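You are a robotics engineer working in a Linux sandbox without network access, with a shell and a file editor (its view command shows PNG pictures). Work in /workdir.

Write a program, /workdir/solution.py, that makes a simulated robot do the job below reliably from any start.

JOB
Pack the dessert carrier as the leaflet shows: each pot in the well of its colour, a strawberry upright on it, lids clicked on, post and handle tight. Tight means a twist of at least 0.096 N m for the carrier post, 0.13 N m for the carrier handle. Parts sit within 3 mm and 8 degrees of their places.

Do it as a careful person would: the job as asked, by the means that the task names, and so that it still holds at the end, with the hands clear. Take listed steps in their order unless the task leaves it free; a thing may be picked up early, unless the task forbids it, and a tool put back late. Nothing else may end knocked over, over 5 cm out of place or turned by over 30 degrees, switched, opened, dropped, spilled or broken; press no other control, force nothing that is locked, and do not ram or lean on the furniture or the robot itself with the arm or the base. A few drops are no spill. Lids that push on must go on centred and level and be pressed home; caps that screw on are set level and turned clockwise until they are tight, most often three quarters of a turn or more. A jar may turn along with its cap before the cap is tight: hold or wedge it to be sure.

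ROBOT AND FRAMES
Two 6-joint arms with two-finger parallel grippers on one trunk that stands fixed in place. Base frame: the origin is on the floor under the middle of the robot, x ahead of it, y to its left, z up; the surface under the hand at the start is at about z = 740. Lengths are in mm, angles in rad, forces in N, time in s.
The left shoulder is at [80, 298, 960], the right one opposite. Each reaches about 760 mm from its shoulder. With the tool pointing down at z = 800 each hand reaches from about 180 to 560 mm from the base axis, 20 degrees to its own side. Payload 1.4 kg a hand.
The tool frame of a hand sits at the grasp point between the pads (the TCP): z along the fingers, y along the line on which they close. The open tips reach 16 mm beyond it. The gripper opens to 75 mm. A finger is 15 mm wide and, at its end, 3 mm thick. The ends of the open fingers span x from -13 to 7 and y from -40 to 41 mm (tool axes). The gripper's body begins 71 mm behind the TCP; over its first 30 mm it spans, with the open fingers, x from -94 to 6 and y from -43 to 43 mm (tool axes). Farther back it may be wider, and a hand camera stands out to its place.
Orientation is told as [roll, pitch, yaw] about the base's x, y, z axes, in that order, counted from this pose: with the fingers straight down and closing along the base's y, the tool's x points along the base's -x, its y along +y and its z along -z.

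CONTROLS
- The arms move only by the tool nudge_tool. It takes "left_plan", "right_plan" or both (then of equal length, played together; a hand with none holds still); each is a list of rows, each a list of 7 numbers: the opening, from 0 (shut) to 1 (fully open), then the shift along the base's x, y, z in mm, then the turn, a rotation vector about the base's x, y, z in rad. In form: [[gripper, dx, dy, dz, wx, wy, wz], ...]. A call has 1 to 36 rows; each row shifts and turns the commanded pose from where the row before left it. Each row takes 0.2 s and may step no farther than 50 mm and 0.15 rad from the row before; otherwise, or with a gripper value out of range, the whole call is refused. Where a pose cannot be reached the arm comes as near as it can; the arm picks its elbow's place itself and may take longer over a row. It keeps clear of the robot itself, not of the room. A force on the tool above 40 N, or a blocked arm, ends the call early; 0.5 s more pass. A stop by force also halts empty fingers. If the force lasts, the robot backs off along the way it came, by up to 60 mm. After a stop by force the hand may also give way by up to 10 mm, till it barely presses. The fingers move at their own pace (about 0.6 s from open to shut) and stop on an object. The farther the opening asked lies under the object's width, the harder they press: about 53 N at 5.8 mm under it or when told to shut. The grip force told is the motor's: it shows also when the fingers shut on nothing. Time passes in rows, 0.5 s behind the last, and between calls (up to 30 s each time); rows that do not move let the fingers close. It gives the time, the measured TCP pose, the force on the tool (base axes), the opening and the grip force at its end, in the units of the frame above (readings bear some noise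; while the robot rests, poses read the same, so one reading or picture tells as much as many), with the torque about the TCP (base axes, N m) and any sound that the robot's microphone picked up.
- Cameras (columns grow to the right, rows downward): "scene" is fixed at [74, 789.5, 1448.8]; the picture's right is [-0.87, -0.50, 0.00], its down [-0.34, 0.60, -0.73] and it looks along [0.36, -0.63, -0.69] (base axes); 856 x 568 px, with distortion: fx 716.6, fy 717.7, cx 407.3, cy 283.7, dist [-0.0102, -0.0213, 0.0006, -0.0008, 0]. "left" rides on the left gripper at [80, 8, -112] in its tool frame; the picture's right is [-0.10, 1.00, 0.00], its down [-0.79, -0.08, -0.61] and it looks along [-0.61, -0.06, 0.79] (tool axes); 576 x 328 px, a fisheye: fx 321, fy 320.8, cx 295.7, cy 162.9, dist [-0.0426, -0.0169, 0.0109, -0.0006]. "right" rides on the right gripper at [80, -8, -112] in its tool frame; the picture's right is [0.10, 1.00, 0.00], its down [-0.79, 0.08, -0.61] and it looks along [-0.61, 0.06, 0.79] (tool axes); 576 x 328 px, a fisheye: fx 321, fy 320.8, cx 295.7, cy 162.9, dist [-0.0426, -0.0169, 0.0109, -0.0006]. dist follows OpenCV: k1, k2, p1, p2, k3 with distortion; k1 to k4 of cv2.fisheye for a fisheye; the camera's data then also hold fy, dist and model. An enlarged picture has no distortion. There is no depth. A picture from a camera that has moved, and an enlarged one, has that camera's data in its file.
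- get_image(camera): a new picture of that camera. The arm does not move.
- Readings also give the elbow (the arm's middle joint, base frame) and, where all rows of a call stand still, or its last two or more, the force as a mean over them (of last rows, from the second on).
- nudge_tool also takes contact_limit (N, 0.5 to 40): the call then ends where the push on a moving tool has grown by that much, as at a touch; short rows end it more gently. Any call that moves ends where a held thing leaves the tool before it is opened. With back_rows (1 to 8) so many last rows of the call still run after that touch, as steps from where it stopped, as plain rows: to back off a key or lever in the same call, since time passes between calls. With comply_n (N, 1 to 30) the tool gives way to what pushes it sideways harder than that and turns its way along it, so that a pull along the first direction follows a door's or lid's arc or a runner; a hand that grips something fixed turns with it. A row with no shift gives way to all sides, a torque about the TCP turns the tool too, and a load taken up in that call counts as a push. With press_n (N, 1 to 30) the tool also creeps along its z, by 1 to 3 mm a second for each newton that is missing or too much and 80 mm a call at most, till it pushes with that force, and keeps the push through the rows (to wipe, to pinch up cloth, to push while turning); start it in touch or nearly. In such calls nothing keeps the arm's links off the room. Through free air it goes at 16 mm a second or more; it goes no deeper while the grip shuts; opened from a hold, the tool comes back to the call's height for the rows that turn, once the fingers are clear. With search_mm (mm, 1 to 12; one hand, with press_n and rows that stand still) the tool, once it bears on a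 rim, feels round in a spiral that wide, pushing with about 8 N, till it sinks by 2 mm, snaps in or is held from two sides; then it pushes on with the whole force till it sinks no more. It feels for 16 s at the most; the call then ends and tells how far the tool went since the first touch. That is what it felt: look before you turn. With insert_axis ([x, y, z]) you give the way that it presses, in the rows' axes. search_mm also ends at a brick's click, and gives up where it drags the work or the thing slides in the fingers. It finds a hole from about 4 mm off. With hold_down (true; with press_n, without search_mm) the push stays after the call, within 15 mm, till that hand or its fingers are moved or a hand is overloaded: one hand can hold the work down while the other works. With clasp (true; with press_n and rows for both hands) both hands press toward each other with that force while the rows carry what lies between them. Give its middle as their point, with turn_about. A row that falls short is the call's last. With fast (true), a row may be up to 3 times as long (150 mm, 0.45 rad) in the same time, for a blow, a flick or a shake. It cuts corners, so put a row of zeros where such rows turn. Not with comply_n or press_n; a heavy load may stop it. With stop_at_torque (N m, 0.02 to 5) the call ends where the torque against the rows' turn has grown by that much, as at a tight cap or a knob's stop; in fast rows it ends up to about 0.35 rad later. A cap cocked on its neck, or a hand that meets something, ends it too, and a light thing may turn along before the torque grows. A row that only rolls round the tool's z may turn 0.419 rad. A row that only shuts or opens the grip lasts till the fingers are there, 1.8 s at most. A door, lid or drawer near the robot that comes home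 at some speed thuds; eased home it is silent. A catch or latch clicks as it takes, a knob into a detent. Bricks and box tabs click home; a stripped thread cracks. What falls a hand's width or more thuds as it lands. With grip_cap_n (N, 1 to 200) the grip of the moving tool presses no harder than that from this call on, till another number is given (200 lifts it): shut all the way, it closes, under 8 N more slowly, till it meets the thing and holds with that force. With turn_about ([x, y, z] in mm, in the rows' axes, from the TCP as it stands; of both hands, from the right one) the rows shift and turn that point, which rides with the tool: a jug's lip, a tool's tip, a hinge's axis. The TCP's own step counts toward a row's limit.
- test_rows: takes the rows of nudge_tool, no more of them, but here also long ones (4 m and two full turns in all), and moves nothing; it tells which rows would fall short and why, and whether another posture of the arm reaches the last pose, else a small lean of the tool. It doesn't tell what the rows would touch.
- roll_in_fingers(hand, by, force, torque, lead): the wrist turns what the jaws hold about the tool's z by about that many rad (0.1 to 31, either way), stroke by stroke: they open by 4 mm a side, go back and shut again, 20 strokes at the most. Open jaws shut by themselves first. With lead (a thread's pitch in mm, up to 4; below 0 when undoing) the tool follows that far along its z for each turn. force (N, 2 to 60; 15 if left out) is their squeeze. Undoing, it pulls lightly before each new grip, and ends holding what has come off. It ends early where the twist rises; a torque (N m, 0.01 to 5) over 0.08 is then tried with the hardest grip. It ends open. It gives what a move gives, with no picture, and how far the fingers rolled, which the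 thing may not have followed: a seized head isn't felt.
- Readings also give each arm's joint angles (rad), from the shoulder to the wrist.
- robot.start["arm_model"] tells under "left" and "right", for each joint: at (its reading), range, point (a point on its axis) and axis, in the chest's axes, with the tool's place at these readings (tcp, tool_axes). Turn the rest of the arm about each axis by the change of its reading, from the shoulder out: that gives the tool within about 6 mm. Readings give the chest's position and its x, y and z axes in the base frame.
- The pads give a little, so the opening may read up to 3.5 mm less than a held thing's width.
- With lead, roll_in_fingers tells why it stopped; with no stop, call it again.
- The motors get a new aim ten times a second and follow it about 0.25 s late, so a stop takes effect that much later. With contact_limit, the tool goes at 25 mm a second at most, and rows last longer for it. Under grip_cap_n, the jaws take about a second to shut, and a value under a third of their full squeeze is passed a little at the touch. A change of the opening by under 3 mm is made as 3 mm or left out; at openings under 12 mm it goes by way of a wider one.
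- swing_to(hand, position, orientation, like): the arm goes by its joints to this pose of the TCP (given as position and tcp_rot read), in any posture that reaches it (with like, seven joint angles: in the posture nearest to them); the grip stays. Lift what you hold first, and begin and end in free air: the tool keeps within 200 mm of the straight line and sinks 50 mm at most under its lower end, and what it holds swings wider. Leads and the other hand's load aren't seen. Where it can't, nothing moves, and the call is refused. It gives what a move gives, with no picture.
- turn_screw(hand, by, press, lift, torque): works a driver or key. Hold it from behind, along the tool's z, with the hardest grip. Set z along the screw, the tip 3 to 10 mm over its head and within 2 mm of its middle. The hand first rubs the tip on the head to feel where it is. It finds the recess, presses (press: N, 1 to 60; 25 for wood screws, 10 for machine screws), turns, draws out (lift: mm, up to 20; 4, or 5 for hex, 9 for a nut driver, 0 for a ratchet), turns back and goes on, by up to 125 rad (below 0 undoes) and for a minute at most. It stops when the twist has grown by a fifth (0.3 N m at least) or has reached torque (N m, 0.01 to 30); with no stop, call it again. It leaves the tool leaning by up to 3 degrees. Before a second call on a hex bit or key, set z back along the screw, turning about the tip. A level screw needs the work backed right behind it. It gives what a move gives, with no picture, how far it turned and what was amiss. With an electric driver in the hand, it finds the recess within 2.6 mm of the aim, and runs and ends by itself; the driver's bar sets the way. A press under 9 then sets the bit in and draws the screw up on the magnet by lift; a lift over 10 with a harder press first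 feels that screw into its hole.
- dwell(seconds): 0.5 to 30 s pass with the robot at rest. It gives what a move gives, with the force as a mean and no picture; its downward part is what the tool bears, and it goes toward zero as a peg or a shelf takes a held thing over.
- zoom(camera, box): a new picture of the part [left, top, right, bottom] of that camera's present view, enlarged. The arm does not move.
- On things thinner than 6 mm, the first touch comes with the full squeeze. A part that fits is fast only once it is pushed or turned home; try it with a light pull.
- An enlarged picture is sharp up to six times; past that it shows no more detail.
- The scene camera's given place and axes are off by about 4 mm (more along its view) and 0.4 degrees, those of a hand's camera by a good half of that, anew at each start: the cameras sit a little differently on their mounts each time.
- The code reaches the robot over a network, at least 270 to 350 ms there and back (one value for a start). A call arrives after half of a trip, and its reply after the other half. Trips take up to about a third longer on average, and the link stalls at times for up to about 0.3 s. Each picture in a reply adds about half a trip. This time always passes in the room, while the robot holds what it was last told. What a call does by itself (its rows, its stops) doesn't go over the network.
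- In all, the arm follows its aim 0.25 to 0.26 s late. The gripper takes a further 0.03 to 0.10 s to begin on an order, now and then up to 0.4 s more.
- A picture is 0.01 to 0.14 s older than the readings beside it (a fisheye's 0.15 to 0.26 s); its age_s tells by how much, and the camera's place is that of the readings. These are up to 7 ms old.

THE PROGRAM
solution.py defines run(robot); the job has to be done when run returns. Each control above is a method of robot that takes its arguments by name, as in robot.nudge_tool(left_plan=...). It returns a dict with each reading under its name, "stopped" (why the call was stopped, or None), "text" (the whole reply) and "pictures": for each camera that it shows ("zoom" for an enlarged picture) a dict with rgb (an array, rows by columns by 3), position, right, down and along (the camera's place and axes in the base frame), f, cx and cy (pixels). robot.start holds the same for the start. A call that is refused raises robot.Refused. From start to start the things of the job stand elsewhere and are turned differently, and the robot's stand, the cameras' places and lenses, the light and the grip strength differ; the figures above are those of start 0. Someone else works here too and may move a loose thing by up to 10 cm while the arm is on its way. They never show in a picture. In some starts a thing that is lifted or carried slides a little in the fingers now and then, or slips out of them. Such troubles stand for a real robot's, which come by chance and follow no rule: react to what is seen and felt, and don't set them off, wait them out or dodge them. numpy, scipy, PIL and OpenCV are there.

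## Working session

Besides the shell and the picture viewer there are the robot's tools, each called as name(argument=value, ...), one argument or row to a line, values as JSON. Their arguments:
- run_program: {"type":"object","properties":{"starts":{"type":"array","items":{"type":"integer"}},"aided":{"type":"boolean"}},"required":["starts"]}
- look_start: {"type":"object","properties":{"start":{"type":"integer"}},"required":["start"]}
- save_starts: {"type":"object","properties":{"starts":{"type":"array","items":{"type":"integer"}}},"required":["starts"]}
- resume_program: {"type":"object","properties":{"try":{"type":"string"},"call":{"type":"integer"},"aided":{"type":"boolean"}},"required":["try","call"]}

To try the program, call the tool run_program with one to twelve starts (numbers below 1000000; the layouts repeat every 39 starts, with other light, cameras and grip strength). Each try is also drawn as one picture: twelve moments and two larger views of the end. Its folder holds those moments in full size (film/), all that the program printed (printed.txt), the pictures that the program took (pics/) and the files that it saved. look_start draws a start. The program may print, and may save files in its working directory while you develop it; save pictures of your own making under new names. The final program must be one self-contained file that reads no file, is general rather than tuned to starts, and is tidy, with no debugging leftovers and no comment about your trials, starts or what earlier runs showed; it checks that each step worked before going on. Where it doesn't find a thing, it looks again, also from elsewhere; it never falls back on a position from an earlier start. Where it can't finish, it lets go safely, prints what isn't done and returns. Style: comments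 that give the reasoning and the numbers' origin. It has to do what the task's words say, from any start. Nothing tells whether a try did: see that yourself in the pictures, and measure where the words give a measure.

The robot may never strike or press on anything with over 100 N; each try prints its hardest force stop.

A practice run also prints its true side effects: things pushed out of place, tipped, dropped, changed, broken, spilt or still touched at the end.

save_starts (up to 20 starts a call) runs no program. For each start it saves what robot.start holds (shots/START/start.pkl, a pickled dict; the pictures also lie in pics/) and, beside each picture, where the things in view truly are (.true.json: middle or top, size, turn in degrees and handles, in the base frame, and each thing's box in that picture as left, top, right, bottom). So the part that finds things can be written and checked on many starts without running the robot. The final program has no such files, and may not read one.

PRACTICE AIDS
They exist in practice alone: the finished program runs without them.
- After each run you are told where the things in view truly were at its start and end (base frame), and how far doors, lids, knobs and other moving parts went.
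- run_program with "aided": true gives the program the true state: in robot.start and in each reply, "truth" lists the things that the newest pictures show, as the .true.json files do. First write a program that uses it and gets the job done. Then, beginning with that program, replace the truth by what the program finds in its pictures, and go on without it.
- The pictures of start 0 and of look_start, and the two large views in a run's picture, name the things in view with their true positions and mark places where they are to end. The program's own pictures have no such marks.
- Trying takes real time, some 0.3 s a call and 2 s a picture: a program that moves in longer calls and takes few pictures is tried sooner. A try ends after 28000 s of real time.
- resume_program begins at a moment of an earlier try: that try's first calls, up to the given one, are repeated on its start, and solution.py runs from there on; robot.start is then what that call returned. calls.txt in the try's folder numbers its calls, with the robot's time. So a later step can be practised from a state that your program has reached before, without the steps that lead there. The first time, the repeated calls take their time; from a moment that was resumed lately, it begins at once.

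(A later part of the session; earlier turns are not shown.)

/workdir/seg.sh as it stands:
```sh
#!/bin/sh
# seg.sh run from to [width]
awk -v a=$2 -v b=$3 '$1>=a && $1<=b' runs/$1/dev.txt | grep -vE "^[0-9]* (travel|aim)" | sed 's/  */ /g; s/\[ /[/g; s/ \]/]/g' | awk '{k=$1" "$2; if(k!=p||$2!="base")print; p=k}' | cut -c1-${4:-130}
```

```bash
cd /workdir; ./seg.sh 030_start11 296 306 170; echo; ./seg.sh 030_start14 224 229 170;  ./seg.sh 030_start14 292 296 170; ./seg.sh 030_start14 529 533 170; echo; ./seg.sh 030_start16 606 613 170
```

```text
297 near 0.83 50 [-0.68 1.54 1.05 -0.01 -0.04 0.]
301 grip brown pot 53.2 19.2 0.7 [0.05 0.85 -0.3 -0.11 -0.19 0.16]
302 put -0.6 32
303 STOPPED nudge_tool stopped in row 5 (left hand): the held thing left the tool; the commanded pose is now the measured one
304 TROUBLE the left arm did not get to its goal

224 grip yellow pot 53.4 15.8 0.2 [0.52 0.8 0.57 0.01 -0.03 -0.12]
225 put -0.1 26
226 STOPPED nudge_tool stopped in row 11 (left hand): the held thing left the tool; the commanded pose is now the measured one
226 SOUND thud
227 TROUBLE the left arm did not get to its goal
292 put -0.6 30
293 STOPPED nudge_tool stopped in row 5 (left hand): the held thing left the tool; the commanded pose is now the measured one
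294 TROUBLE the left arm did not get to its goal
529 pinch 26.4 5.6
529 grip strawberry 26.4 5.6 -0.3 [-0.13 0.04 0.29 -0.39 0.32 -0.06]
530 STOPPED nudge_tool stopped in row 8 (left hand): the held thing left the tool; the commanded pose is now the measured one
531 TROUBLE the left arm did not get to its goal

608 pinch 49.9 3.7
608 grip lid 49.9 3.7 -0.1 [-1.06 0.48 -0.46 0.04 -0.01 0.14]
609 put 0.5 31
610 STOPPED nudge_tool stopped in row 12 (right hand): the held thing left the tool; the commanded pose is now the measured one
611 TROUBLE the right arm did not get to its goal
```

```bash
cd /workdir && ls && wc -l src/*.py && df -h . | tail -1
```

```text
T.pkl
__pycache__
an1.py
an2.py
berries.pkl
berries_c.pkl
berryC.npy
berry_model.pkl
col1.py
dev.py
dv.py
e1.py
e2.py
ed.py
edges.pkl
ex1.py
ex10.py
ex11.py
ex12.py
ex2.py
ex3.py
ex4.py
ex5.py
ex6.py
ex7.py
ex8.py
ex9.py
fit0.py
hull.pkl
kin.py
lay.py
layouts.py
lg.sh
log_tail.py
m1.py
m2.py
m3.py
mk.sh
modes.py
o1.txt
o2.txt
p1.py
p2.py
p3.py
p4.py
pics
plot.py
runs
seg.sh
shots
solution.py
src
src_bak14
src_bak15
src_bak16
src_bak17
src_bak18
src_bak19
src_bak20
start0
t1.py
t2.py
t_a.py
t_b1.py
t_b10.py
t_b11.py
t_b2.py
t_b3.py
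t_b4.py
t_b5.py
t_b6.py
t_b7.py
t_b8.py
t_b9.py
t_bb.py
t_bc.py
t_bd.py
t_be.py
t_board.py
t_bp.py
t_bp2.py
t_cal.py
t_cls.py
t_cmp.py
t_det.py
t_drift.py
t_drift2.py
t_drift3.py
t_fall.py
t_fall2.py
t_far.py
t_fing.py
t_fing2.py
t_fing3.py
t_fing4.py
t_fit.py
t_g.py
t_gl.py
t_h.py
t_h2.py
t_h3.py
t_h4.py
t_hand.py
t_held.py
t_hv.py
t_hv2.py
t_k.py
t_keys.py
t_l2.py
t_lay.py
t_lid.py
t_lid2.py
t_meet.py
t_mr.py
t_n.py
t_near.py
t_p3.py
t_pl.py
t_pl2.py
t_play.py
t_play2.py
t_po.py
t_post.py
t_post2.py
t_prep.py
t_prep2.py
t_prep3.py
t_prof.py
t_rec.py
t_self.py
t_shape.py
t_site.py
t_sl.py
t_sl2.py
t_slip.py
t_stiff.py
t_stop.py
t_survey.py
t_tip.py
t_top.py
t_v.py
t_x.py
tools_sheet.py
tr.py
v
    86 src/a_geom.py
   278 src/b_vision.py
   396 src/c_arm.py
   218 src/d_things.py
   366 src/e_world.py
   659 src/f_hands.py
   345 src/g_job.py
    74 src/h_run.py
  2422 total
/dev/vda        252G   16G   66G  20% /
```

```bash
cd /workdir && cat src/e_world.py
```

```text
# --------------------------------------------------------------- calibration

def calibrate(arms, base):
    """Fit both arms' error models to all the sightings of the base and of known places; gives the base's pose."""
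    size = len(ERROR_SPREAD)
    data = [[np.array(column) for column in zip(*arm.sightings)] for arm in arms]

    def residuals(x):
        out = [x[:-3]]
        for k, arm in enumerate(arms):
            if arm.sightings:
                q, in_camera, whiten, known = data[k]
                place = np.where(np.isnan(known), upright(*x[-3:-1], yaw=x[-1]), known)
                seen = arm.tool(q, x[k * size:(k + 1) * size] * ERROR_SPREAD) @ arm.mount @ in_camera
                miss = np.c_[(seen - place)[:, :3, 3], rotvec(seen[:, :3, :3] @ place[:, :3, :3].transpose(0, 2, 1))]
                out.append(np.einsum("nij,nj->ni", whiten, miss).ravel())
        return np.concatenate(out)

    first = np.r_[np.ravel([arm.errors / ERROR_SPREAD for arm in arms]), base[:2, 3], yaw_of(base)]
    x = least_squares(residuals, first, loss="soft_l1", f_scale=2.0, x_scale="jac", max_nfev=15).x
    for k, arm in enumerate(arms):
        arm.errors = x[k * size:(k + 1) * size] * ERROR_SPREAD
    return upright(*x[-3:-1], yaw=x[-1])


def note_sighting(view, frame, cover, known=np.full((4, 4), np.nan)):
    """Keep a sighting of the base, or of a known place; joint play adds about 0.8 mm and 3 mrad to the fit's doubt."""
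    whiten = np.linalg.inv(np.linalg.cholesky(cover + np.diag([0.8, 0.8, 0.6, 0.003, 0.003, 0.003]) ** 2))
    view.arm.sightings.append((view.q, inv(view.frame) @ frame, whiten, known))


# ----------------------------------------------------------------- obstacles

# The slab on which the arms stand overhangs the table; its size is measured in pictures.
SLAB_FRONT, SLAB_END = 160.0, 430.0
SLAB = Body(rounded_box((120, SLAB_END, 30), 0.5, (SLAB_FRONT - 120, 0, 830)), GLOOM, ("table", "floor", "brown", "pink"), 400)


def column(body):
    """An upright prism, with a rounded rectangle for its ground plan, that holds the body."""
    flat = body.points[:, :2].astype(np.float32)
    centre, size, degrees = cv2.minAreaRect(flat)
    spare = size[0] * size[1] - cv2.contourArea(cv2.convexHull(flat))
    corner = min(np.sqrt(max(spare, 0) / (4 - np.pi)), min(size) / 2)
    return np.array(centre), rot(np.radians(degrees) * UP)[:2, :2], np.array(size) / 2 - corner, corner, body.points[:, 2].max()


def beside(points, column):
    """How far points (x, y) lie outside a column's ground plan."""
    centre, axes, half, corner, _ = column
    local = abs((points - centre) @ axes) - half
    return norm(np.maximum(local, 0)) + np.minimum(local.max(-1), 0) - corner


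def box_points(low, high, step):
    grid = np.stack(np.meshgrid(*(np.linspace(a, b, int((b - a) / step) + 2) for a, b in zip(low, high))), -1).reshape(-1, 3)
    return grid[((grid == low) | (grid == high)).any(1)]


def hand_points(opening):
    """Points on the fingers, the gripper's body and motor, and the camera with its bracket, as pictures show them."""
    fingers = np.array([a + share * (b - a) for side in (1, -1) for a, b in itertools.pairwise(finger(opening, side))
                        for share in np.linspace(0, 1, int((a[0, 2] - b[0, 2]) / 9) + 1, endpoint=False)])
    root = box_points((-95, opening / 2, -66), (-76, opening / 2 + 26, -50), 30)
    camera = apply(pose((88, 0, -122), rot([0, np.pi / 4, 0])), box_points((-12, -13, -12), (12, 13, 12), 20))
    return np.vstack([fingers.reshape(-1, 3), (fingers[:, :2] + fingers[:, 2:]).reshape(-1, 3) / 2, root, root * [1, -1, 1],
                      box_points((-94, -43, -101), (7, 43, -66), 18), box_points((-74, -30, -200), (-14, 30, -125), 40),
                      box_points((8, -13, -128), (72, 13, -117), 27), camera])


WRIST_MOTOR = box_points((-146, -33, -203), (-84, 33, -133), 34)  # juts out, and does not roll with the tool


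# ----------------------------------------------------------------- the world

DEV_FITS = []  # DEV
FARTHEST = 730.0  # from an arm's foot: nothing that lies further off can be a part of the job


class Thing:
    """A thing on the table, as far as the pictures bear it out, or in a hand, or packed."""

    def __init__(self, kind, frame, doubt):
        self.kind, self.frame, self.doubt, self.trust = kind, frame, doubt, 0.0
        self.view, self.latest = None, frame  # the last view of it, and its pose by that view alone
        self.hold = None  # its pose in the tool's frame, while it is held
        self.seat = None  # its pose in the base's frame, once it is packed
        self.turned = 0.0  # how far it has been screwed on
        self.inspected = False  # whether it has been seen from three sides since it last moved

    def solids(self):
        return placed(self.kind.solids, self.frame)

    def middle(self):
        return apply(self.frame, UP * self.kind.height / 2)


class World:
    """Where everything is."""

    def __init__(self, robot):
        self.robot, self.arms = robot, [Arm(robot, name) for name in ("left", "right")]
        self.base, self.kinds = None, list(KINDS)
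        self.sighted, self.packed = [], []
        self.bare, self.green = np.zeros((2, *GRID.shape[:2]), np.float32)  # where table and board have been seen
        self.votes = np.zeros((len(WELLS), len(FLAVOURS)))  # for each well's colour
        self.scenery = np.full(GRID.shape[:2], np.inf)  # how far off the leaflet and the like are

    def wanted(self, kind):
        """How many things of a kind should be lying on the table."""
        taken = self.packed + self.fallen() + [arm.held for arm in self.arms if arm.held]
        taken += [thing for thing in self.sighted if thing.kind is HANDLE and kind is LAID_HANDLE]
        return kind.number - sum(thing.kind.name == kind.name for thing in taken)

    def fallen(self):
        return [thing for thing in self.sighted if thing.kind is not thing.kind.upright]

    def loose(self, *kinds):
        """The best attested things on the table."""
        return [thing for kind in kinds or self.kinds for thing in
                sorted((one for one in self.sighted if one.kind is kind), key=lambda one: -one.trust)[:max(self.wanted(kind), 0)]]

    def solids(self, without=()):
        things = self.loose() + self.fallen() + self.packed + ([self.base] if self.base else [])
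        return [body for thing in things if thing not in without for body in thing.solids()]

    def stacked(self, frame):
        """What is packed in the same well as a place: it lies between the fingers, and is no obstacle."""
        return [thing for thing in self.packed if norm(thing.seat[:2, 3]) > 20 > norm((thing.frame - frame)[:2, 3])]

    def columns(self, without=()):
        feet = [Body(lathe([(50, -100), (50, 40)], arm.root)) for arm in self.arms]
        return [column(body) for body in self.solids(without) + self.board() + placed([SLAB], pose((3, 0, 0))) + feet]

    def clearance(self, arm, q, points, columns, enough=30.0):
        """For each posture of an arm: how near its wrist and some points of its tool come to anything."""
        parts = ((arm.tool(q), points), (arm.tool(q * (np.arange(6) != ROLL)), WRIST_MOTOR))
        points = np.concatenate([one @ np.swapaxes(at[..., :3, :3], -1, -2) + at[..., None, :3, 3] for at, one in parts], -2)
        x, y, z = np.moveaxis(points, -1, 0)
        cell = np.moveaxis(((points[..., :2] - GRID[0, 0]) / GRID_STEP).astype(int).clip(0, np.array(GRID.shape[:2]) - 1), -1, 0)
        least = np.minimum(3 * (z - TABLE), enough)  # flat tops are known better than the places of things
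        least = np.minimum(least, np.maximum(self.scenery[tuple(cell)], z - TABLE - 300))
        for one in columns:
            reach = abs(one[1]) @ one[2] + one[3] + enough
            near = (z < one[4] + enough) & (abs(x - one[0][0]) < reach[0]) & (abs(y - one[0][1]) < reach[1])
            if near.any():
                side, over = beside(points[near, :2], one), (z[near] - one[4]) * (3 if one[4] < TABLE + 10 else 1)
                least[near] = np.minimum(least[near], np.where(np.minimum(side, over) > 0, np.hypot(side, over), np.maximum(side, over)))
        return least.min(-1)

    def screens(self, view, point, reach, without=()):
        """The solids that may hide something within reach of a point."""
        eye, found = view.frame[:3, 3], []
        held = view.arm.held
        solids = self.solids(without) + ([] if held in (None, *without) else placed(held.kind.solids, view.arm.tool(view.q) @ held.hold))
        for body in solids:
            middle = body.points.mean(0)
            share = (middle - eye) @ (point - eye) / norm(point - eye) ** 2
            if 0 < share < 1 and norm(eye + share * (point - eye) - middle) < reach + norm(body.points - middle).max():
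                found.append(body)
        return found + [SLAB] * bool(eye[0] < SLAB_FRONT)

    def sight(self, view, thing, spread, screens=(), **options):
        """Fit a thing to a view, from where it is thought to be."""
        screens = [*screens, *self.screens(view, thing.middle(), thing.kind.radius, [thing, self.base])]
        return locate(view, thing.kind, thing.frame, spread, screens=screens, **options)

    def forget(self, thing):
        self.sighted = [one for one in self.sighted if one is not thing]

    def move_base(self, frame):
        self.base.frame = frame
        for thing in self.packed:
            thing.frame = frame @ thing.seat

    def note_wells(self, view, base):
        """Count the colours on the wells' rings while they are empty; older views fade, as the base may turn."""
        if not any(thing.kind in POTS.values() for thing in self.packed):
            uv = view.project(apply(base, [lathe([(31.5, 12)], well) for well in WELLS]))
            self.votes = 0.7 * self.votes + np.transpose([(view.share((name,), uv) * view.visible(uv)).sum(1) for name in FLAVOURS])

    def well(self, colour):
        """The well of a colour, by the order of the four that the pictures bear out best."""
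        order = max(itertools.permutations(range(len(WELLS))), key=lambda order: self.votes[order, range(len(WELLS))].sum())
        return WELLS[order[FLAVOURS.index(colour)]]

    def note_bare(self, view):
        self.bare = np.maximum(self.bare, ground(view, ("table",), 0)[0])
        self.green = np.maximum(self.green, ground(view, ("green",), BOARD_TOP)[0])

    def note_lifted(self, thing):
        """Where a thing stood on the table itself, the table is bare."""
        if thing.frame[2, 3] < TABLE + 3:
            self.bare[beside(GRID, column(thing.solids()[0])) < 9] = 1

    def board(self):
        """The green board that the post comes on, and its two pegs; nothing if it has not been seen."""
        cells = GRID[largest_patch(cv2.erode(self.green, np.ones((3, 3))) > 0.5)]
        if len(cells) < 250:
            return []
        centre, axes, half = column(Body(np.c_[cells, cells[:, 0]]))[:3]
        along = axes[:, half.argmax()]
        frame = upright(*centre, yaw=np.arctan2(along[1], along[0]))
        return placed([Body(rounded_box((100, 35, 4), 1, (0, 0, 4)))]
                      + [Body(lathe([(5, 8), (5, 22)], (x, 0, 0))) for x in (-PEG_OFFSET, PEG_OFFSET)], frame)

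    def table_top(self):
        """The bare table on the grid, without stray patches of its colour."""
        _, labels, stats, _ = cv2.connectedComponentsWithStats((self.bare > 0.5).astype(np.uint8))
        return (labels > 0) & (stats[labels, cv2.CC_STAT_AREA] > 0.1 * (labels > 0).sum())

    def map_scenery(self):
        """Great patches at the back where no table shows are the leaflet and the like: note how far away they are."""
        top = self.table_top()
        unknown = ~top & np.maximum.accumulate(top)
        for one in self.columns():
            unknown &= beside(GRID, one) > 25
        great = cv2.morphologyEx(unknown.astype(np.uint8), cv2.MORPH_OPEN, ring(0, 60)(around(60)).astype(np.uint8))
        self.scenery = cv2.distanceTransform(1 - great, cv2.DIST_L2, 5) * GRID_STEP

    def observe(self, view):
        """Bring the map of loose things up to date with a view."""
        self.note_bare(view)
        eye, plate = view.frame[:3, 3], column(self.base.solids()[0])
        table = GRID[self.table_top()].astype(np.float32)
        for kind in filter(self.wanted, self.kinds):
            for score, frame in kind.spot(view, PROOF[kind][0]):
                if (not within(table, frame[None, :2, 3])[0] or (kind in POTS.values() and beside(frame[:2, 3], plate) < 10)
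                        or min(norm(frame[:2, 3] - arm.root[:2]) for arm in self.arms) > FARTHEST
                        or any(norm((one.frame - frame)[:2, 3]) < one.kind.radius + 10 for one in self.fallen())):
                    continue
                known = [one for one in self.sighted if one.kind is kind and norm(one.frame[:2, 3] - frame[:2, 3]) < 26 + 0.3 * kind.radius]
                frame = self.supported(view, kind, frame)
                screens = self.screens(view, apply(frame, UP * kind.height / 2), kind.radius, known)
                fit = locate(view, kind, frame, (6, 1.5, 0.005, 0.1), (6, 4, 2.5), screens)
                if kind is POST and not proven(kind, fit):  # on its peg it may lean by 9 degrees; the marks find its tip
                    away, tip = heading(np.arctan2(*(frame[:3, 3] - eye)[1::-1])), pose(UP * kind.height)
                    fit = best_fit(locate(view, kind, nudged(frame @ tip, np.r_[0, 0, 0, lean * away]) @ inv(tip),
                                          (6, 1.5, 0.02, 0), (6, 4, 2.5), screens) for lean in (-0.13, 0.13))
                if proven(kind, fit):
                    ray = fit.frame[:3, 3] - eye
                    doubt = 0.01 * norm(ray) ** 2 / abs(ray[2]) * np.sqrt(sum(body.count for body in kind.bodies) / fit.count)
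                    self.merge(known[0] if known else None, Thing(kind, fit.frame, doubt), view)
            for thing in [one for one in self.sighted if one.kind is kind and one.view is not view]:
                self.miss(thing, view)

    def miss(self, thing, view):
        """Trust a thing less that should have been spotted in a view; forget it only if its very colour is gone."""
        eye, middle = view.frame[:3, 3], thing.middle()
        rim = middle + lathe([(thing.kind.radius + 10, 0)])[::9]
        if (norm(middle - eye) < min(480, 2 * (eye - middle)[2]) and view.visible(view.project(rim)).all()
                and not any(body.covers(eye, rim).any() for body in self.screens(view, middle, thing.kind.radius, [thing]))
                and not proven(thing.kind, self.sight(view, thing, (4, 1, 0.005, 0.05)))):
            height, region, names, _ = thing.kind.marks[0]
            area = around(thing.kind.radius + 10).reshape(-1, 2)
            marked = apply(thing.frame @ inv(thing.kind.rests), np.insert(area[region(area)], 2, height, axis=1))
            thing.trust -= 1.5 if view.share(names, view.project(marked)).mean() < 0.35 else 0.4 * thing.trust
            if thing.trust <= 0:
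                self.forget(thing)

    def merge(self, known, seen, view):
        if known is None:
            known = seen
            self.sighted.append(seen)
        else:
            seen.frame = aligned(seen.frame, known.frame, seen.kind.period)
            step = gap(seen.frame, known.frame)
            # The nearer picture counts for much more, since its errors are not independent of the others'.
            share = known.doubt ** 4 / (known.doubt ** 4 + seen.doubt ** 4)
            known.frame, known.doubt = nudged(known.frame, share * step), min(known.doubt, seen.doubt)
        known.trust, known.view, known.latest = min(known.trust + 1, 2.5), view, seen.frame

    def supported(self, view, kind, frame):
        """A spotted thing's pose, drawn up the line of sight if it turns out to rest on the slate or the board."""
        ray = view.frame[:3, 3] - frame[:3, 3]
        if kind is BERRY:
            higher = shifted(frame, ray * MAT_TOP / ray[2])
            uv = view.project(higher[:3, 3] + lathe([(18, 0)]))
            dark, table = (view.share(names, uv).mean() for names in (GLOOM, ("table",)))
            return higher if dark > table else frame
        if kind is LAID_HANDLE:
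            higher = shifted(frame, ray * BOARD_TOP / ray[2])
            weight = apply(higher, (0, -7, 0))[:2]
            return higher if any(beside(weight, column(body)) < 3 for body in self.board()) else frame
        return frame

    # -- fallen things

    def strays(self, kind, views):
        """The points where some views agree on a patch of a kind's colour that nothing on the map accounts for, best first."""
        fall = FALLS[kind]
        alike = [one for one in self.loose() + self.packed if one.kind in FALLS and FALLS[one.kind].colour == fall.colour]
        for view in views:
            view.classes["stray"] = view.classes[fall.colour].copy()
            for body in (body for one in alike + [self.base] * (fall.colour == "white") for body in one.solids()):
                outline = view.project(body.outline(view.frame[:3, 3])[0])
                if view.visible(outline).any():
                    cv2.fillPoly(view.classes["stray"], [np.rint(outline).astype(np.int32)], 0)
                    cv2.polylines(view.classes["stray"], [np.rint(outline).astype(np.int32)], True, 0, 7)
        inner, outer = (ring(*radii)(around(fall.patch + 20)).astype(np.float32)
                        for radii in ((0, fall.patch), (fall.patch + 8, fall.patch + 20)))
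        columns, heights, scores = self.columns(), np.arange(8, 100, 9), []
        support = np.max([(beside(GRID, one) < fall.width / 2) * (one[4] - TABLE) for one in columns if one[4] < 830], 0)
        for height in heights:
            share, seen = np.sum([ground(view, ("stray",), height) for view in views], 0)
            score = average(share / np.maximum(seen, 1.5), inner / inner.sum() - outer / outer.sum())
            scores.append(score * (height < support + fall.width / 2 + 12))
        on_table = within(GRID[self.table_top()].astype(np.float32), GRID.reshape(-1, 2), 10).reshape(GRID.shape[:2])
        near = np.min([norm(GRID - arm.root[:2]) for arm in self.arms], 0) < FARTHEST
        scores, found = np.array(scores) * (on_table & near & (self.scenery > 0)), []
        while len(found) < 4 and scores.max() > 0.04:
            level, *cell = np.unravel_index(scores.argmax(), scores.shape)
            found.append(np.r_[GRID[tuple(cell)], TABLE + heights[level]])
            say("stray", kind.name, round(scores.max(), 2), found[-1])  # DEV
            scores[:, norm(GRID - GRID[tuple(cell)]) < fall.patch + 30] = 0
        return found

    def fit_any_way(self, kind, views, point):
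        """The kind and frame of a thing that some views show round a point, however it lies; None if they show none."""
        fall, fits = FALLS[kind], []
        screens = [self.screens(view, point, fall.patch, [self.base, *self.stacked(pose(point))]) for view in views]
        for tilt, turn in np.radians(fall.rests):
            for yaw in RING[::3 if kind is POST else 6 if tilt % np.pi or kind is BERRY else len(RING)]:
                centre = pose(point, rot(yaw * UP) @ rot([0, tilt, 0]) @ rot(turn * UP))

                def own(x, shift=0.0):
                    return shifted(nudged(centre, x[:6]), shift) @ pose(-UP * fall.middle)

                hiding = [placed(bodies, inv(own(np.zeros(6)))) + fall.bodies * (kind is POST) for bodies in screens]
                # Each view may be a millimetre or two adrift of the others.
                fit = Fit(lambda x: [(view, inv(view.frame) @ own(x, x[6 + 3 * k:9 + 3 * k]), fall.bodies, hiding[k])
                                     for k, view in enumerate(views)], [8] * 3 + [0.25] * 3 + [1.2] * 3 * len(views), (16, 8, 4, 2))
                fit.frame = own(fit.x)
                if kind in POTS.values() and self.upside_down(views, fit.frame):
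                    fit.frame = fit.frame @ pose(UP * (2 + FLUFF_TOP), DOWN_AXES)
                fit.found = self.resting(kind, fit.frame)
                fits += [fit] * bool(fit.found)
        fit = max(fits, key=lambda one: one.score, default=None)
        say("anyway", kind.name, point, fit and (round(fit.support, 2), fit.count, fit.frame[:3, 2], fit.found[1][:3, 3], np.round(fit.score), np.round(max([f.score for f in fits if (f.found[0] is kind) != (fit.found[0] is kind)], default=-99))))  # DEV
        DEV_FITS[:] = fits  # DEV
        return fit.found if fit and fit.support > 0.45 and fit.count > 30 else None

    @staticmethod
    def upside_down(views, frame):
        """Whether a pot's biscuit base, the end that differs more from its middle, is at the top of a frame."""
        outward, colours = lathe([(1, 0)]) @ frame[:3, :3].T, []
        for view in views:
            eye = view.frame[:3, 3] - frame[:3, 3]
            uv = view.project(apply(frame, lathe([(24.9, z) for z in (6, 27, 47)]))).reshape(3, -1, 2)
            facing = (outward @ eye > 0.35 * norm(eye)) & view.visible(uv).all(0)
            colours.append(log_colour(view.colours(uv[:, facing]), view.table))
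        low, middle, high = np.median(np.concatenate(colours, -1), -1).T * [1, 1, 0.3]
        return norm(high - middle) > norm(low - middle)

    def resting(self, kind, frame):
        """For a thing whose own frame has any tilt: the fitting kind and its level frame; None if nothing bears it up there."""
        axis, middle = frame[:3, 2] * (np.sign(frame[2, 2]) if kind is PACK else 1), apply(frame, UP * FALLS[kind].middle)
        degrees = round(np.degrees(np.arccos(axis[2].clip(-1, 1))))
        degrees = 0 if degrees < (20 if kind is BERRY else 7) else 180 if degrees > 168 else degrees
        fallen = tilted(kind, degrees)
        height = middle[2] - apply(fallen.lying, UP * FALLS[kind].middle)[2] - TABLE
        tops = [one[4] - TABLE for one in self.columns() if one[4] < 830 and beside(middle[:2], one) < fallen.radius]
        if not -6 < height < max([MAT_TOP] + tops) + 5:
            return None
        level = upright(*middle[:2], TABLE + height * (height > 3.5), np.arctan2(axis[1], axis[0]))
        return fallen if degrees else kind, level
```

```bash
cd /workdir && rm -f berries.pkl berries_c.pkl && sed -n 1,330p src/f_hands.py
```

```text
# ------------------------------------------------------------------ handling

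LEANS = np.array([-0.33, -0.18, 0.0, 0.13, 0.26, 0.4, 0.55, 0.7, 0.8, 0.89, 0.96, 1.08])
LEAN_COSTS = 8 * (LEANS - 0.26) ** 2  # a slight lean gives the best view and the most room behind the fingers
YAWS = np.linspace(0, 2 * np.pi, 36, endpoint=False)


class Grip(NamedTuple):
    """How a kind of thing is held, in mm and N."""
    low: float      # the finger tips' height over its underside
    depth: float    # the tool's z at which its axis crosses the pads
    width: float
    opening: float  # of the fingers on their way to it
    force: float
    yaws: tuple = tuple(YAWS)
    aside: float = 0.0  # from its axis to the pads, away from the camera


GRIPS = {BASE: Grip(18.5, 10, 8, 30, 200), POST: Grip(70, 3, 18, 44, 40), PACK: Grip(51, 4, 54, 75, 30),
         **dict.fromkeys(POTS.values(), Grip(32, 4, 54, 75, 20)), BERRY: Grip(6.5, 10, 27, 39, 1),
         LID: Grip(14, 8, 49.6, 70, 1), DISC: Grip(6, 9, 32, 56, 40),
         HANDLE: Grip(27, 7, 20, 42, 40, (0, np.pi)), LAID_HANDLE: Grip(3, 8, 18.5, 38, 40, (0, np.pi), 26)}
# A lying handle can also be moved, though not passed on, by its bar's other end or by its stem:
# (aside, yaw, and the least and greatest lean at which the fingers clear the rest of it).
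SPARE_HOLDS = [(-29, 0, 0.4, 2), (-29, np.pi, 0.4, 2), (-25, np.pi / 2, 0.5, 2), (28, -np.pi / 2, -1, 0.85)]
# Under the lowest cap the fingers shut slowly enough not to dent fruit, and stop at anything from 0.5 to 5.5 N.
# Under 2 N a thing swivels between them, and over 4.6 N a lid is too oval for its pot.
SQUEEZES = {BERRY: (1.9, np.inf), LID: (1.9, 4.6)}
# Where to try next when a part does not go into its hole: each try covers about 1.3 mm round itself.
PECKS = [np.zeros(3)] + [radius * heading((k + radius / 4) * np.pi / 3) for radius in (2.0, 3.8) for k in range(6)]
HAND_LENGTH = WRIST + TCP_FROM_WRIST[2]
LOOK_BACK = 70.0  # from this far back along the fingers the camera sees all of a thing and what is round it
# Lookouts (azimuth, reach, lean, turn) that cover an arm's half of the table, and others for a second look.
# The first shows the slab's corner, and the last what lies close to the slab.
LOOKOUTS = [(0.0, 190, 0, 1.3), (0.75, 200), (0.4, 330, 0.22), (-0.15, 340, 0.22), (-0.05, 190), (-0.75, 250), (-0.3, 210, 0, -1.1)]
OTHER_LOOKOUTS = [(0.3, 200, 0, -1.5), (1.2, 260), (0.9, 380, 0.2, -1.0), (0.1, 400, 0.2, 1.0),
                  (-0.2, 400, 0.2, -1.0), (-0.7, 400, 0.25), (-0.9, 330, 0.1, 1.2)]
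BLOCKED = 100.0  # a cost that rules a pose out
TOUCH = 2.0  # N; enough to overcome the joints' uneven friction, and far under the 7 N that dents fruit


def grasp(grip, yaw, lean):
    """The tool's pose in the frame of an upright thing."""
    axes = hand_axes(yaw, lean)
    tips = finger(0, 1)[0] @ axes.T
    return pose(-axes @ [2.0, 0, grip.depth] * [1, 1, 0] + UP * (grip.low - tips[:, 2].min()) + grip.aside * heading(yaw), axes)


def grasps(grip, yaws):
    return np.array([[grasp(grip, yaw, lean) for yaw in yaws] for lean in LEANS])


def holds(kind):
    """The ways to take a thing from the table, by lean and yaw, and a cost that rules some of them out."""
    shapes = grasps(GRIPS[kind], GRIPS[kind].yaws)
    barred = np.zeros(shapes.shape[:2])
    for aside, yaw, least, most in SPARE_HOLDS * (kind is LAID_HANDLE):
        shapes = np.hstack([shapes, grasps(GRIPS[kind]._replace(aside=aside), [yaw])])
        barred = np.c_[barred, BLOCKED * ((LEANS < least) | (LEANS > most))]
    return shapes, barred


@functools.cache
def tilted(kind, degrees):
    """The kind of a thing whose top has tipped toward +x; its frame is level, and under the place to grip it."""
    fall = FALLS[kind]
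    lying = pose(axes=rot([0, np.radians(degrees), 0])) @ pose(-UP * fall.middle)
    points = np.vstack([body.points for body in placed(kind.bodies if kind is BERRY else kind.solids, lying)])
    middle, symmetric = -points[:, 2].min(), degrees == 180
    lying = shifted(lying, UP * middle)
    fallen = Kind(kind.name, 1, norm(points[:, :2]).max(), np.ptp(points[:, 2]), placed(fall.bodies, lying), [],
                  placed(kind.solids, lying), None if symmetric else 2 * np.pi, stacked=kind is POST)
    fallen.upright, fallen.lying, PROOF[fallen] = kind, lying, (0, 0.4, 14)
    if kind is BERRY:
        fallen.bodies, *fallen.looks = (placed(bodies, lying) for bodies in (kind.bodies, *kind.looks))
    GRIPS[fallen] = Grip(max(middle - 8.5, 2.5), 8, fall.width, min(fall.width + 16 + 5 * (fall.width > 50), OPEN), GRIPS[kind].force,
                         tuple(YAWS) if symmetric else (0, np.pi))
    return fallen


def righted(kind, hold):
    """How nearly upright a fallen thing can be put down, turned about the jaws' line: a cost, its kind then and its hold."""
    fall, points = FALLS[kind.upright], hand_points(GRIPS[kind].width + 9)
    if not kind.period:
        hold = hold @ upright(0, 0, 0, yaw_of(inv(hold)))
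    for cost, degrees in [(tilt / 10, tilt) for tilt in range(0, fall.rights + 1, 5)] + [(20, fall.rests[0][0])]:
        goal = tilted(kind.upright, degrees)
        tool = goal.lying @ inv(kind.lying) @ inv(hold)
        if apply(tool, points)[:, 2].min() > 1.3 and -0.85 < np.arctan2(-tool[2, 0], -tool[2, 2]) < 1.1:
            return cost, goal, inv(tool)
    return 25, kind, hold


def righting_costs(kind):
    return np.array([[righted(kind, inv(shape))[0] for shape in row] for row in holds(kind)[0]])


def backed(tool, distance):
    return tool @ pose((0, 0, -distance))


def raised(tools, height):
    return pose(UP * height) @ tools


def load_points(kind, hold):
    return apply(hold, np.vstack([body.points[::4] for body in kind.solids]))


class Hands(World):
    """Planning, and moving things from place to place."""

    def rate(self, arm, tools, opening, columns, way):
        """The cost of working at each of some poses; way(tools) lists the poses on the way there."""
        path = np.stack([tools, *way(tools)], -3)
        q = arm.solve(path)
        room = arm.room(q).min(-1)
        cost, fine = np.full(room.shape, BLOCKED), room > 0
        if fine.any():
            clear = self.clearance(arm, q[fine], hand_points(opening), columns).min(-1)
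            cost[fine] = (np.where(clear > 2.5, (np.maximum(16 - clear, 0) / 7) ** 2, BLOCKED)
                          + (np.maximum(0.3 - room[fine], 0) / 0.25) ** 2 + 0.15 * q[fine][:, 0, ROLL] ** 2
                          + (np.maximum(0.9 - q[fine][:, 0, ELBOW], 0) / 0.1) ** 2)  # a stretched arm is hard to steer
        return cost

    def hovering(self, arm, tools):
        """Where to look from before a grasp: further back, leaning no more than 0.55, the camera in front of the slab."""
        excess = np.maximum(np.arcsin(-tools[..., 2, 0]) - 0.55, 0)
        hover = backed(tools, LOOK_BACK + HAND_LENGTH)
        hover[..., :3, :3] = hover[..., :3, :3] @ turns(1, excess)
        hover = backed(hover, -HAND_LENGTH)
        hover[..., 2, 3] += HAND_LENGTH * excess
        hover[..., 0, 3] += np.maximum(SLAB_FRONT + 11 - (hover @ arm.mount)[..., 0, 3], 0)
        return hover

    def rate_pick(self, arm, thing, tools, more=(), gone=()):
        """The cost of picking a thing up at each of some poses, with more columns in the way and some things gone."""
        hover, columns = self.hovering(arm, tools), self.columns([thing, *self.stacked(thing.frame), *gone]) + list(more)
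        costs = self.rate(arm, tools, GRIPS[thing.kind].opening, columns,
                          lambda t: [backed(t, 24), backed(t, 50), hover, raised(t, 35)])
        cameras = hover @ arm.mount
        _, down, along = np.einsum("...ji,...j->i...", cameras[..., :3, :3], thing.middle() - cameras[..., :3, 3])
        return costs + 0.02 * abs(hover - backed(tools, LOOK_BACK))[..., 0, 3] + BLOCKED * (down / along < -0.42)

    def rate_put(self, arm, kind, target, tools, entry):
        return self.rate(arm, tools, GRIPS[kind].width + 9, self.columns(self.stacked(target)),
                         lambda t: [backed(t, 25), backed(t, 50), raised(t, entry / 2), raised(t, entry + 14)])

    @staticmethod
    def bulk(arm):
        """Points on the hand and on what it holds."""
        points = hand_points(max(arm.opening, arm.width))
        return np.vstack([points, load_points(arm.held.kind, arm.held.hold)]) if arm.held else points

    def roomy(self, arm, tool, clear):
        q = arm.solve(tool)
        return arm.room(q) > 0 and self.clearance(arm, q, self.bulk(arm), self.columns([arm.held])) > clear

    def travel(self, arm, goal, speed=46.0):
        """Go to a pose, rising on the way as far as it takes to stay clear of everything."""
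        start, points, columns, best = arm.tool(), self.bulk(arm), self.columns([arm.held]), None
        # On a long way it keeps above all the loose parts, whether the map has them or not.
        drop = -min((points @ end[2, :3]).min() for end in (start, goal))
        least = (TABLE + PACK.height + 20 + drop) * (norm(gap(goal, start)[:2]) > 60)
        for height in np.unique(np.maximum((0, 830, 865, 900, 940, 980, 1020), least)):
            up, over = arm.above(start, height), arm.above(goal, height)
            legs = [arm.line(start, up), arm.sweep(arm.solve(up), arm.solve(over)), arm.line(over, goal)]
            clear = self.clearance(arm, np.vstack(legs), points, columns)
            gone = np.r_[0, np.cumsum(norm(np.diff(arm.tool(np.vstack(legs))[:, :3, 3], axis=0)))]
            # Close quarters at either end can't be helped; away from the ends the hand needs 26 mm.
            short = (np.minimum(26, np.minimum(clear[0] + 0.12 * gone, clear[-1] + 0.12 * (gone[-1] - gone))) - clear).max()
            if best is None or short < best[0] - 1:
                best = short, legs
            if short < 3:
                break
        say("travel", arm.name, height, round(best[0], 1), goal[:3, 3])  # DEV
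        arm.parked = False
        if not arm.glide(*best[1], speed=speed):
            raise Trouble(f"the {arm.name} arm did not get to its goal")

    def lookout(self, arm, azimuth, reach, lean=0.0, turn=0.0):
        """A pose high over the table; azimuth and turn count outward from straight ahead."""
        return pose(arm.root * [1, 1, 0] + reach * heading(-arm.side * azimuth) + 1020 * UP,
                    hand_axes(-arm.side * (azimuth + turn), lean))

    def park(self, *arms):
        for arm in arms:
            if not arm.parked:
                self.travel(arm, self.lookout(arm, 0.5, 220))
                arm.parked = True

    def use(self, arm):
        self.park(*(other for other in self.arms if other is not arm))

    # -- finding things

    def scan(self, arm, places):
        self.use(arm)
        views = []
        for place in places:
            self.travel(arm, self.lookout(arm, *place))
            views.append(arm.look())
        return views

    def survey(self):
        """Look the table over, calibrate cameras and arms on the base, and map the things."""
        for arm in self.arms:
            arm.opening = OPEN
        views = []
        for arm in self.arms:
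            views += self.scan(arm, LOOKOUTS)
            arm.calibrate_mount(views[-len(LOOKOUTS):][2:5])
        self.calibrate_on(views)
        for arm in self.arms:
            if not self.base:
                views += self.scan(arm, OTHER_LOOKOUTS)
                self.calibrate_on(views[-len(OTHER_LOOKOUTS):])
        if not self.base:
            raise Trouble("the carrier base is not to be seen")
        for arm in self.arms:
            self.use(arm)
            for turn, height, lean in ((-1.1, 1050, 0.3), (0, 1020, 0.25), (1.1, 1050, 0.3), (0, 1080, 0.0)):
                goal = self.eyeing(arm, self.base.frame[:3, 3], turn, height, lean)
                if goal is not None:
                    self.travel(arm, goal)
                    views.append(arm.look())
                    self.calibrate_on(views[-1:])
        for view in views[0], views[len(LOOKOUTS)]:
            self.sight_slab(view)
        self.base.frame = calibrate(self.arms, self.base.frame)
        for view in views:
            view.frame = view.arm.tool(view.q) @ view.arm.mount
            self.note_bare(view)
        for view in views:
            keep("survey", view)  # DEV
            self.observe(view)
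        self.map_scenery()
        say("world", [(t.kind.name[:4], *map(int, t.frame[:3, 3]), t.trust) for t in self.sighted], self.base.frame[:2, 3])  # DEV

    @staticmethod
    def sight_slab(view):
        """The base alone leaves the map up to 2 cm adrift; the slab's corners, whose places are known, anchor it."""
        view.frame = view.arm.tool(view.q) @ view.arm.mount
        corner = pose((SLAB_FRONT, -view.arm.side * SLAB_END, 830))
        fit = Fit(lambda x: [(view, inv(view.frame) @ nudged(corner, x) @ inv(corner), [SLAB], [])],
                  [20, 20, 10, 0.02, 0.02, 0.03], (24, 12, 6, 3, 2))
        say("slab", round(fit.support, 2), fit.count, fit.x * DEG)  # DEV
        if fit.count > 50:
            note_sighting(view, nudged(corner, fit.x), fit.cover, corner)

    def eyeing(self, arm, point, turn, height, lean):
        """A pose with the camera at a height and a point in clear view; None if there is none within reach."""
        azimuth = np.arctan2(*(point - arm.root)[1::-1])
        for more in np.arange(0, 0.8, 0.1):
            axes = hand_axes(azimuth + turn * (1 - more), lean + more)
            ray = axes @ [-0.35, 0, 1]  # passes between the picture's edge and the finger tips
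            tool = pose(point + ray * (height - point[2]) / ray[2] - axes @ arm.mount[:3, 3], axes)
            if self.roomy(arm, tool, 25) and tool[2, 3] > 880:
                return tool
        return None

    def calibrate_on(self, views):
        """Find the base in some views, by its colours or where it is thought to be, and refit the arms to it."""
        for view in views:
            guesses = [frame for _, frame in BASE.spot(view, 0.4)] + ([self.base.frame] if self.base else [])
            fits = [locate(view, BASE, guess, (20, 20, 0.15, 0.15), (12, 8, 5, 3, 2)) for guess in guesses]
            fit = max((fit for fit in fits if fit.support > 0.5 and fit.count > 100), key=lambda fit: fit.score, default=None)
            say("cal", view.arm.name, fit and (round(fit.support, 2), fit.count, fit.x * DEG))  # DEV
            if fit:
                self.base = self.base or Thing(BASE, upright(*fit.frame[:2, 3], yaw=yaw_of(fit.frame)), 0)
                frame = aligned(fit.frame, self.base.frame, BASE.period)
                note_sighting(view, frame, fit.cover)
                self.note_wells(view, frame)
        if self.base:
            self.base.frame = calibrate(self.arms, self.base.frame)

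    def look_for(self, kinds, number):
        """Until so many things of some kinds are known, look round, then for fallen ones, and then from elsewhere."""
        def missing():
            return len(self.loose(*kinds)) < number

        for places in (LOOKOUTS, OTHER_LOOKOUTS):
            views = []
            for arm, place in itertools.product(sorted(self.arms, key=lambda one: one.parked), places):
                if missing():
                    views += self.scan(arm, [place])
                    self.observe(views[-1])
            if missing() and kinds[0] in FALLS:
                for point in self.strays(kinds[0], views):
                    if missing():
                        self.recover(Thing(kinds[0], pose(point - UP * kinds[0].height / 2), 0))

    def search(self, *kinds):
        """The things of some kinds on the table; there has to be one."""
        self.look_for(kinds, 1)
        if not self.loose(*kinds):
            raise Trouble(f"no {kinds[0].name} is to be seen")
        return self.loose(*kinds)

    def take_stock(self):
        """Look for all that the map lacks, since it may be in the way."""
        for kind in KINDS:
            self.look_for([kind], self.wanted(kind))

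    def inspect(self, thing):
        """Look at a thing from three sides, and map it however it lies; False if it is not about."""
        kind, point = thing.kind.upright, thing.middle()
        self.empty_hands()
        self.sighted = [one for one in self.sighted
                        if one.kind.upright is not kind or norm((one.middle() - point)[:2]) > FALLS[kind].patch + 12]
        goals = {}
        for arm in sorted(self.arms, key=lambda one: norm((point - one.root)[:2])):
            arm.opening = OPEN
            goals[arm] = [goal for turn in (-1.2, 0, 1.2) if (goal := self.eyeing(arm, point, turn, 1010, 0.3)) is not None]
        arm, views = max(goals, key=lambda one: min(len(goals[one]), 2)), []
        self.use(arm)
        for goal in goals[arm]:
            self.travel(arm, goal)
            views.append(arm.look())
            keep("inspect " + kind.name, views[-1], point)  # DEV
        for place in [one for one in self.strays(kind, views) if norm((one - point)[:2]) < 115][:2] if len(views) > 1 else []:
            found = self.fit_any_way(kind, views, place)
            if found:
                thing.kind, thing.frame, thing.doubt, thing.trust, thing.inspected = *found, 3, 2.5, True
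                self.sighted.append(thing)
                return True
        return False

    def fit_base(self, view, unsure=None):
        """Fit the base, with all that is surely packed on it, to a view."""
```

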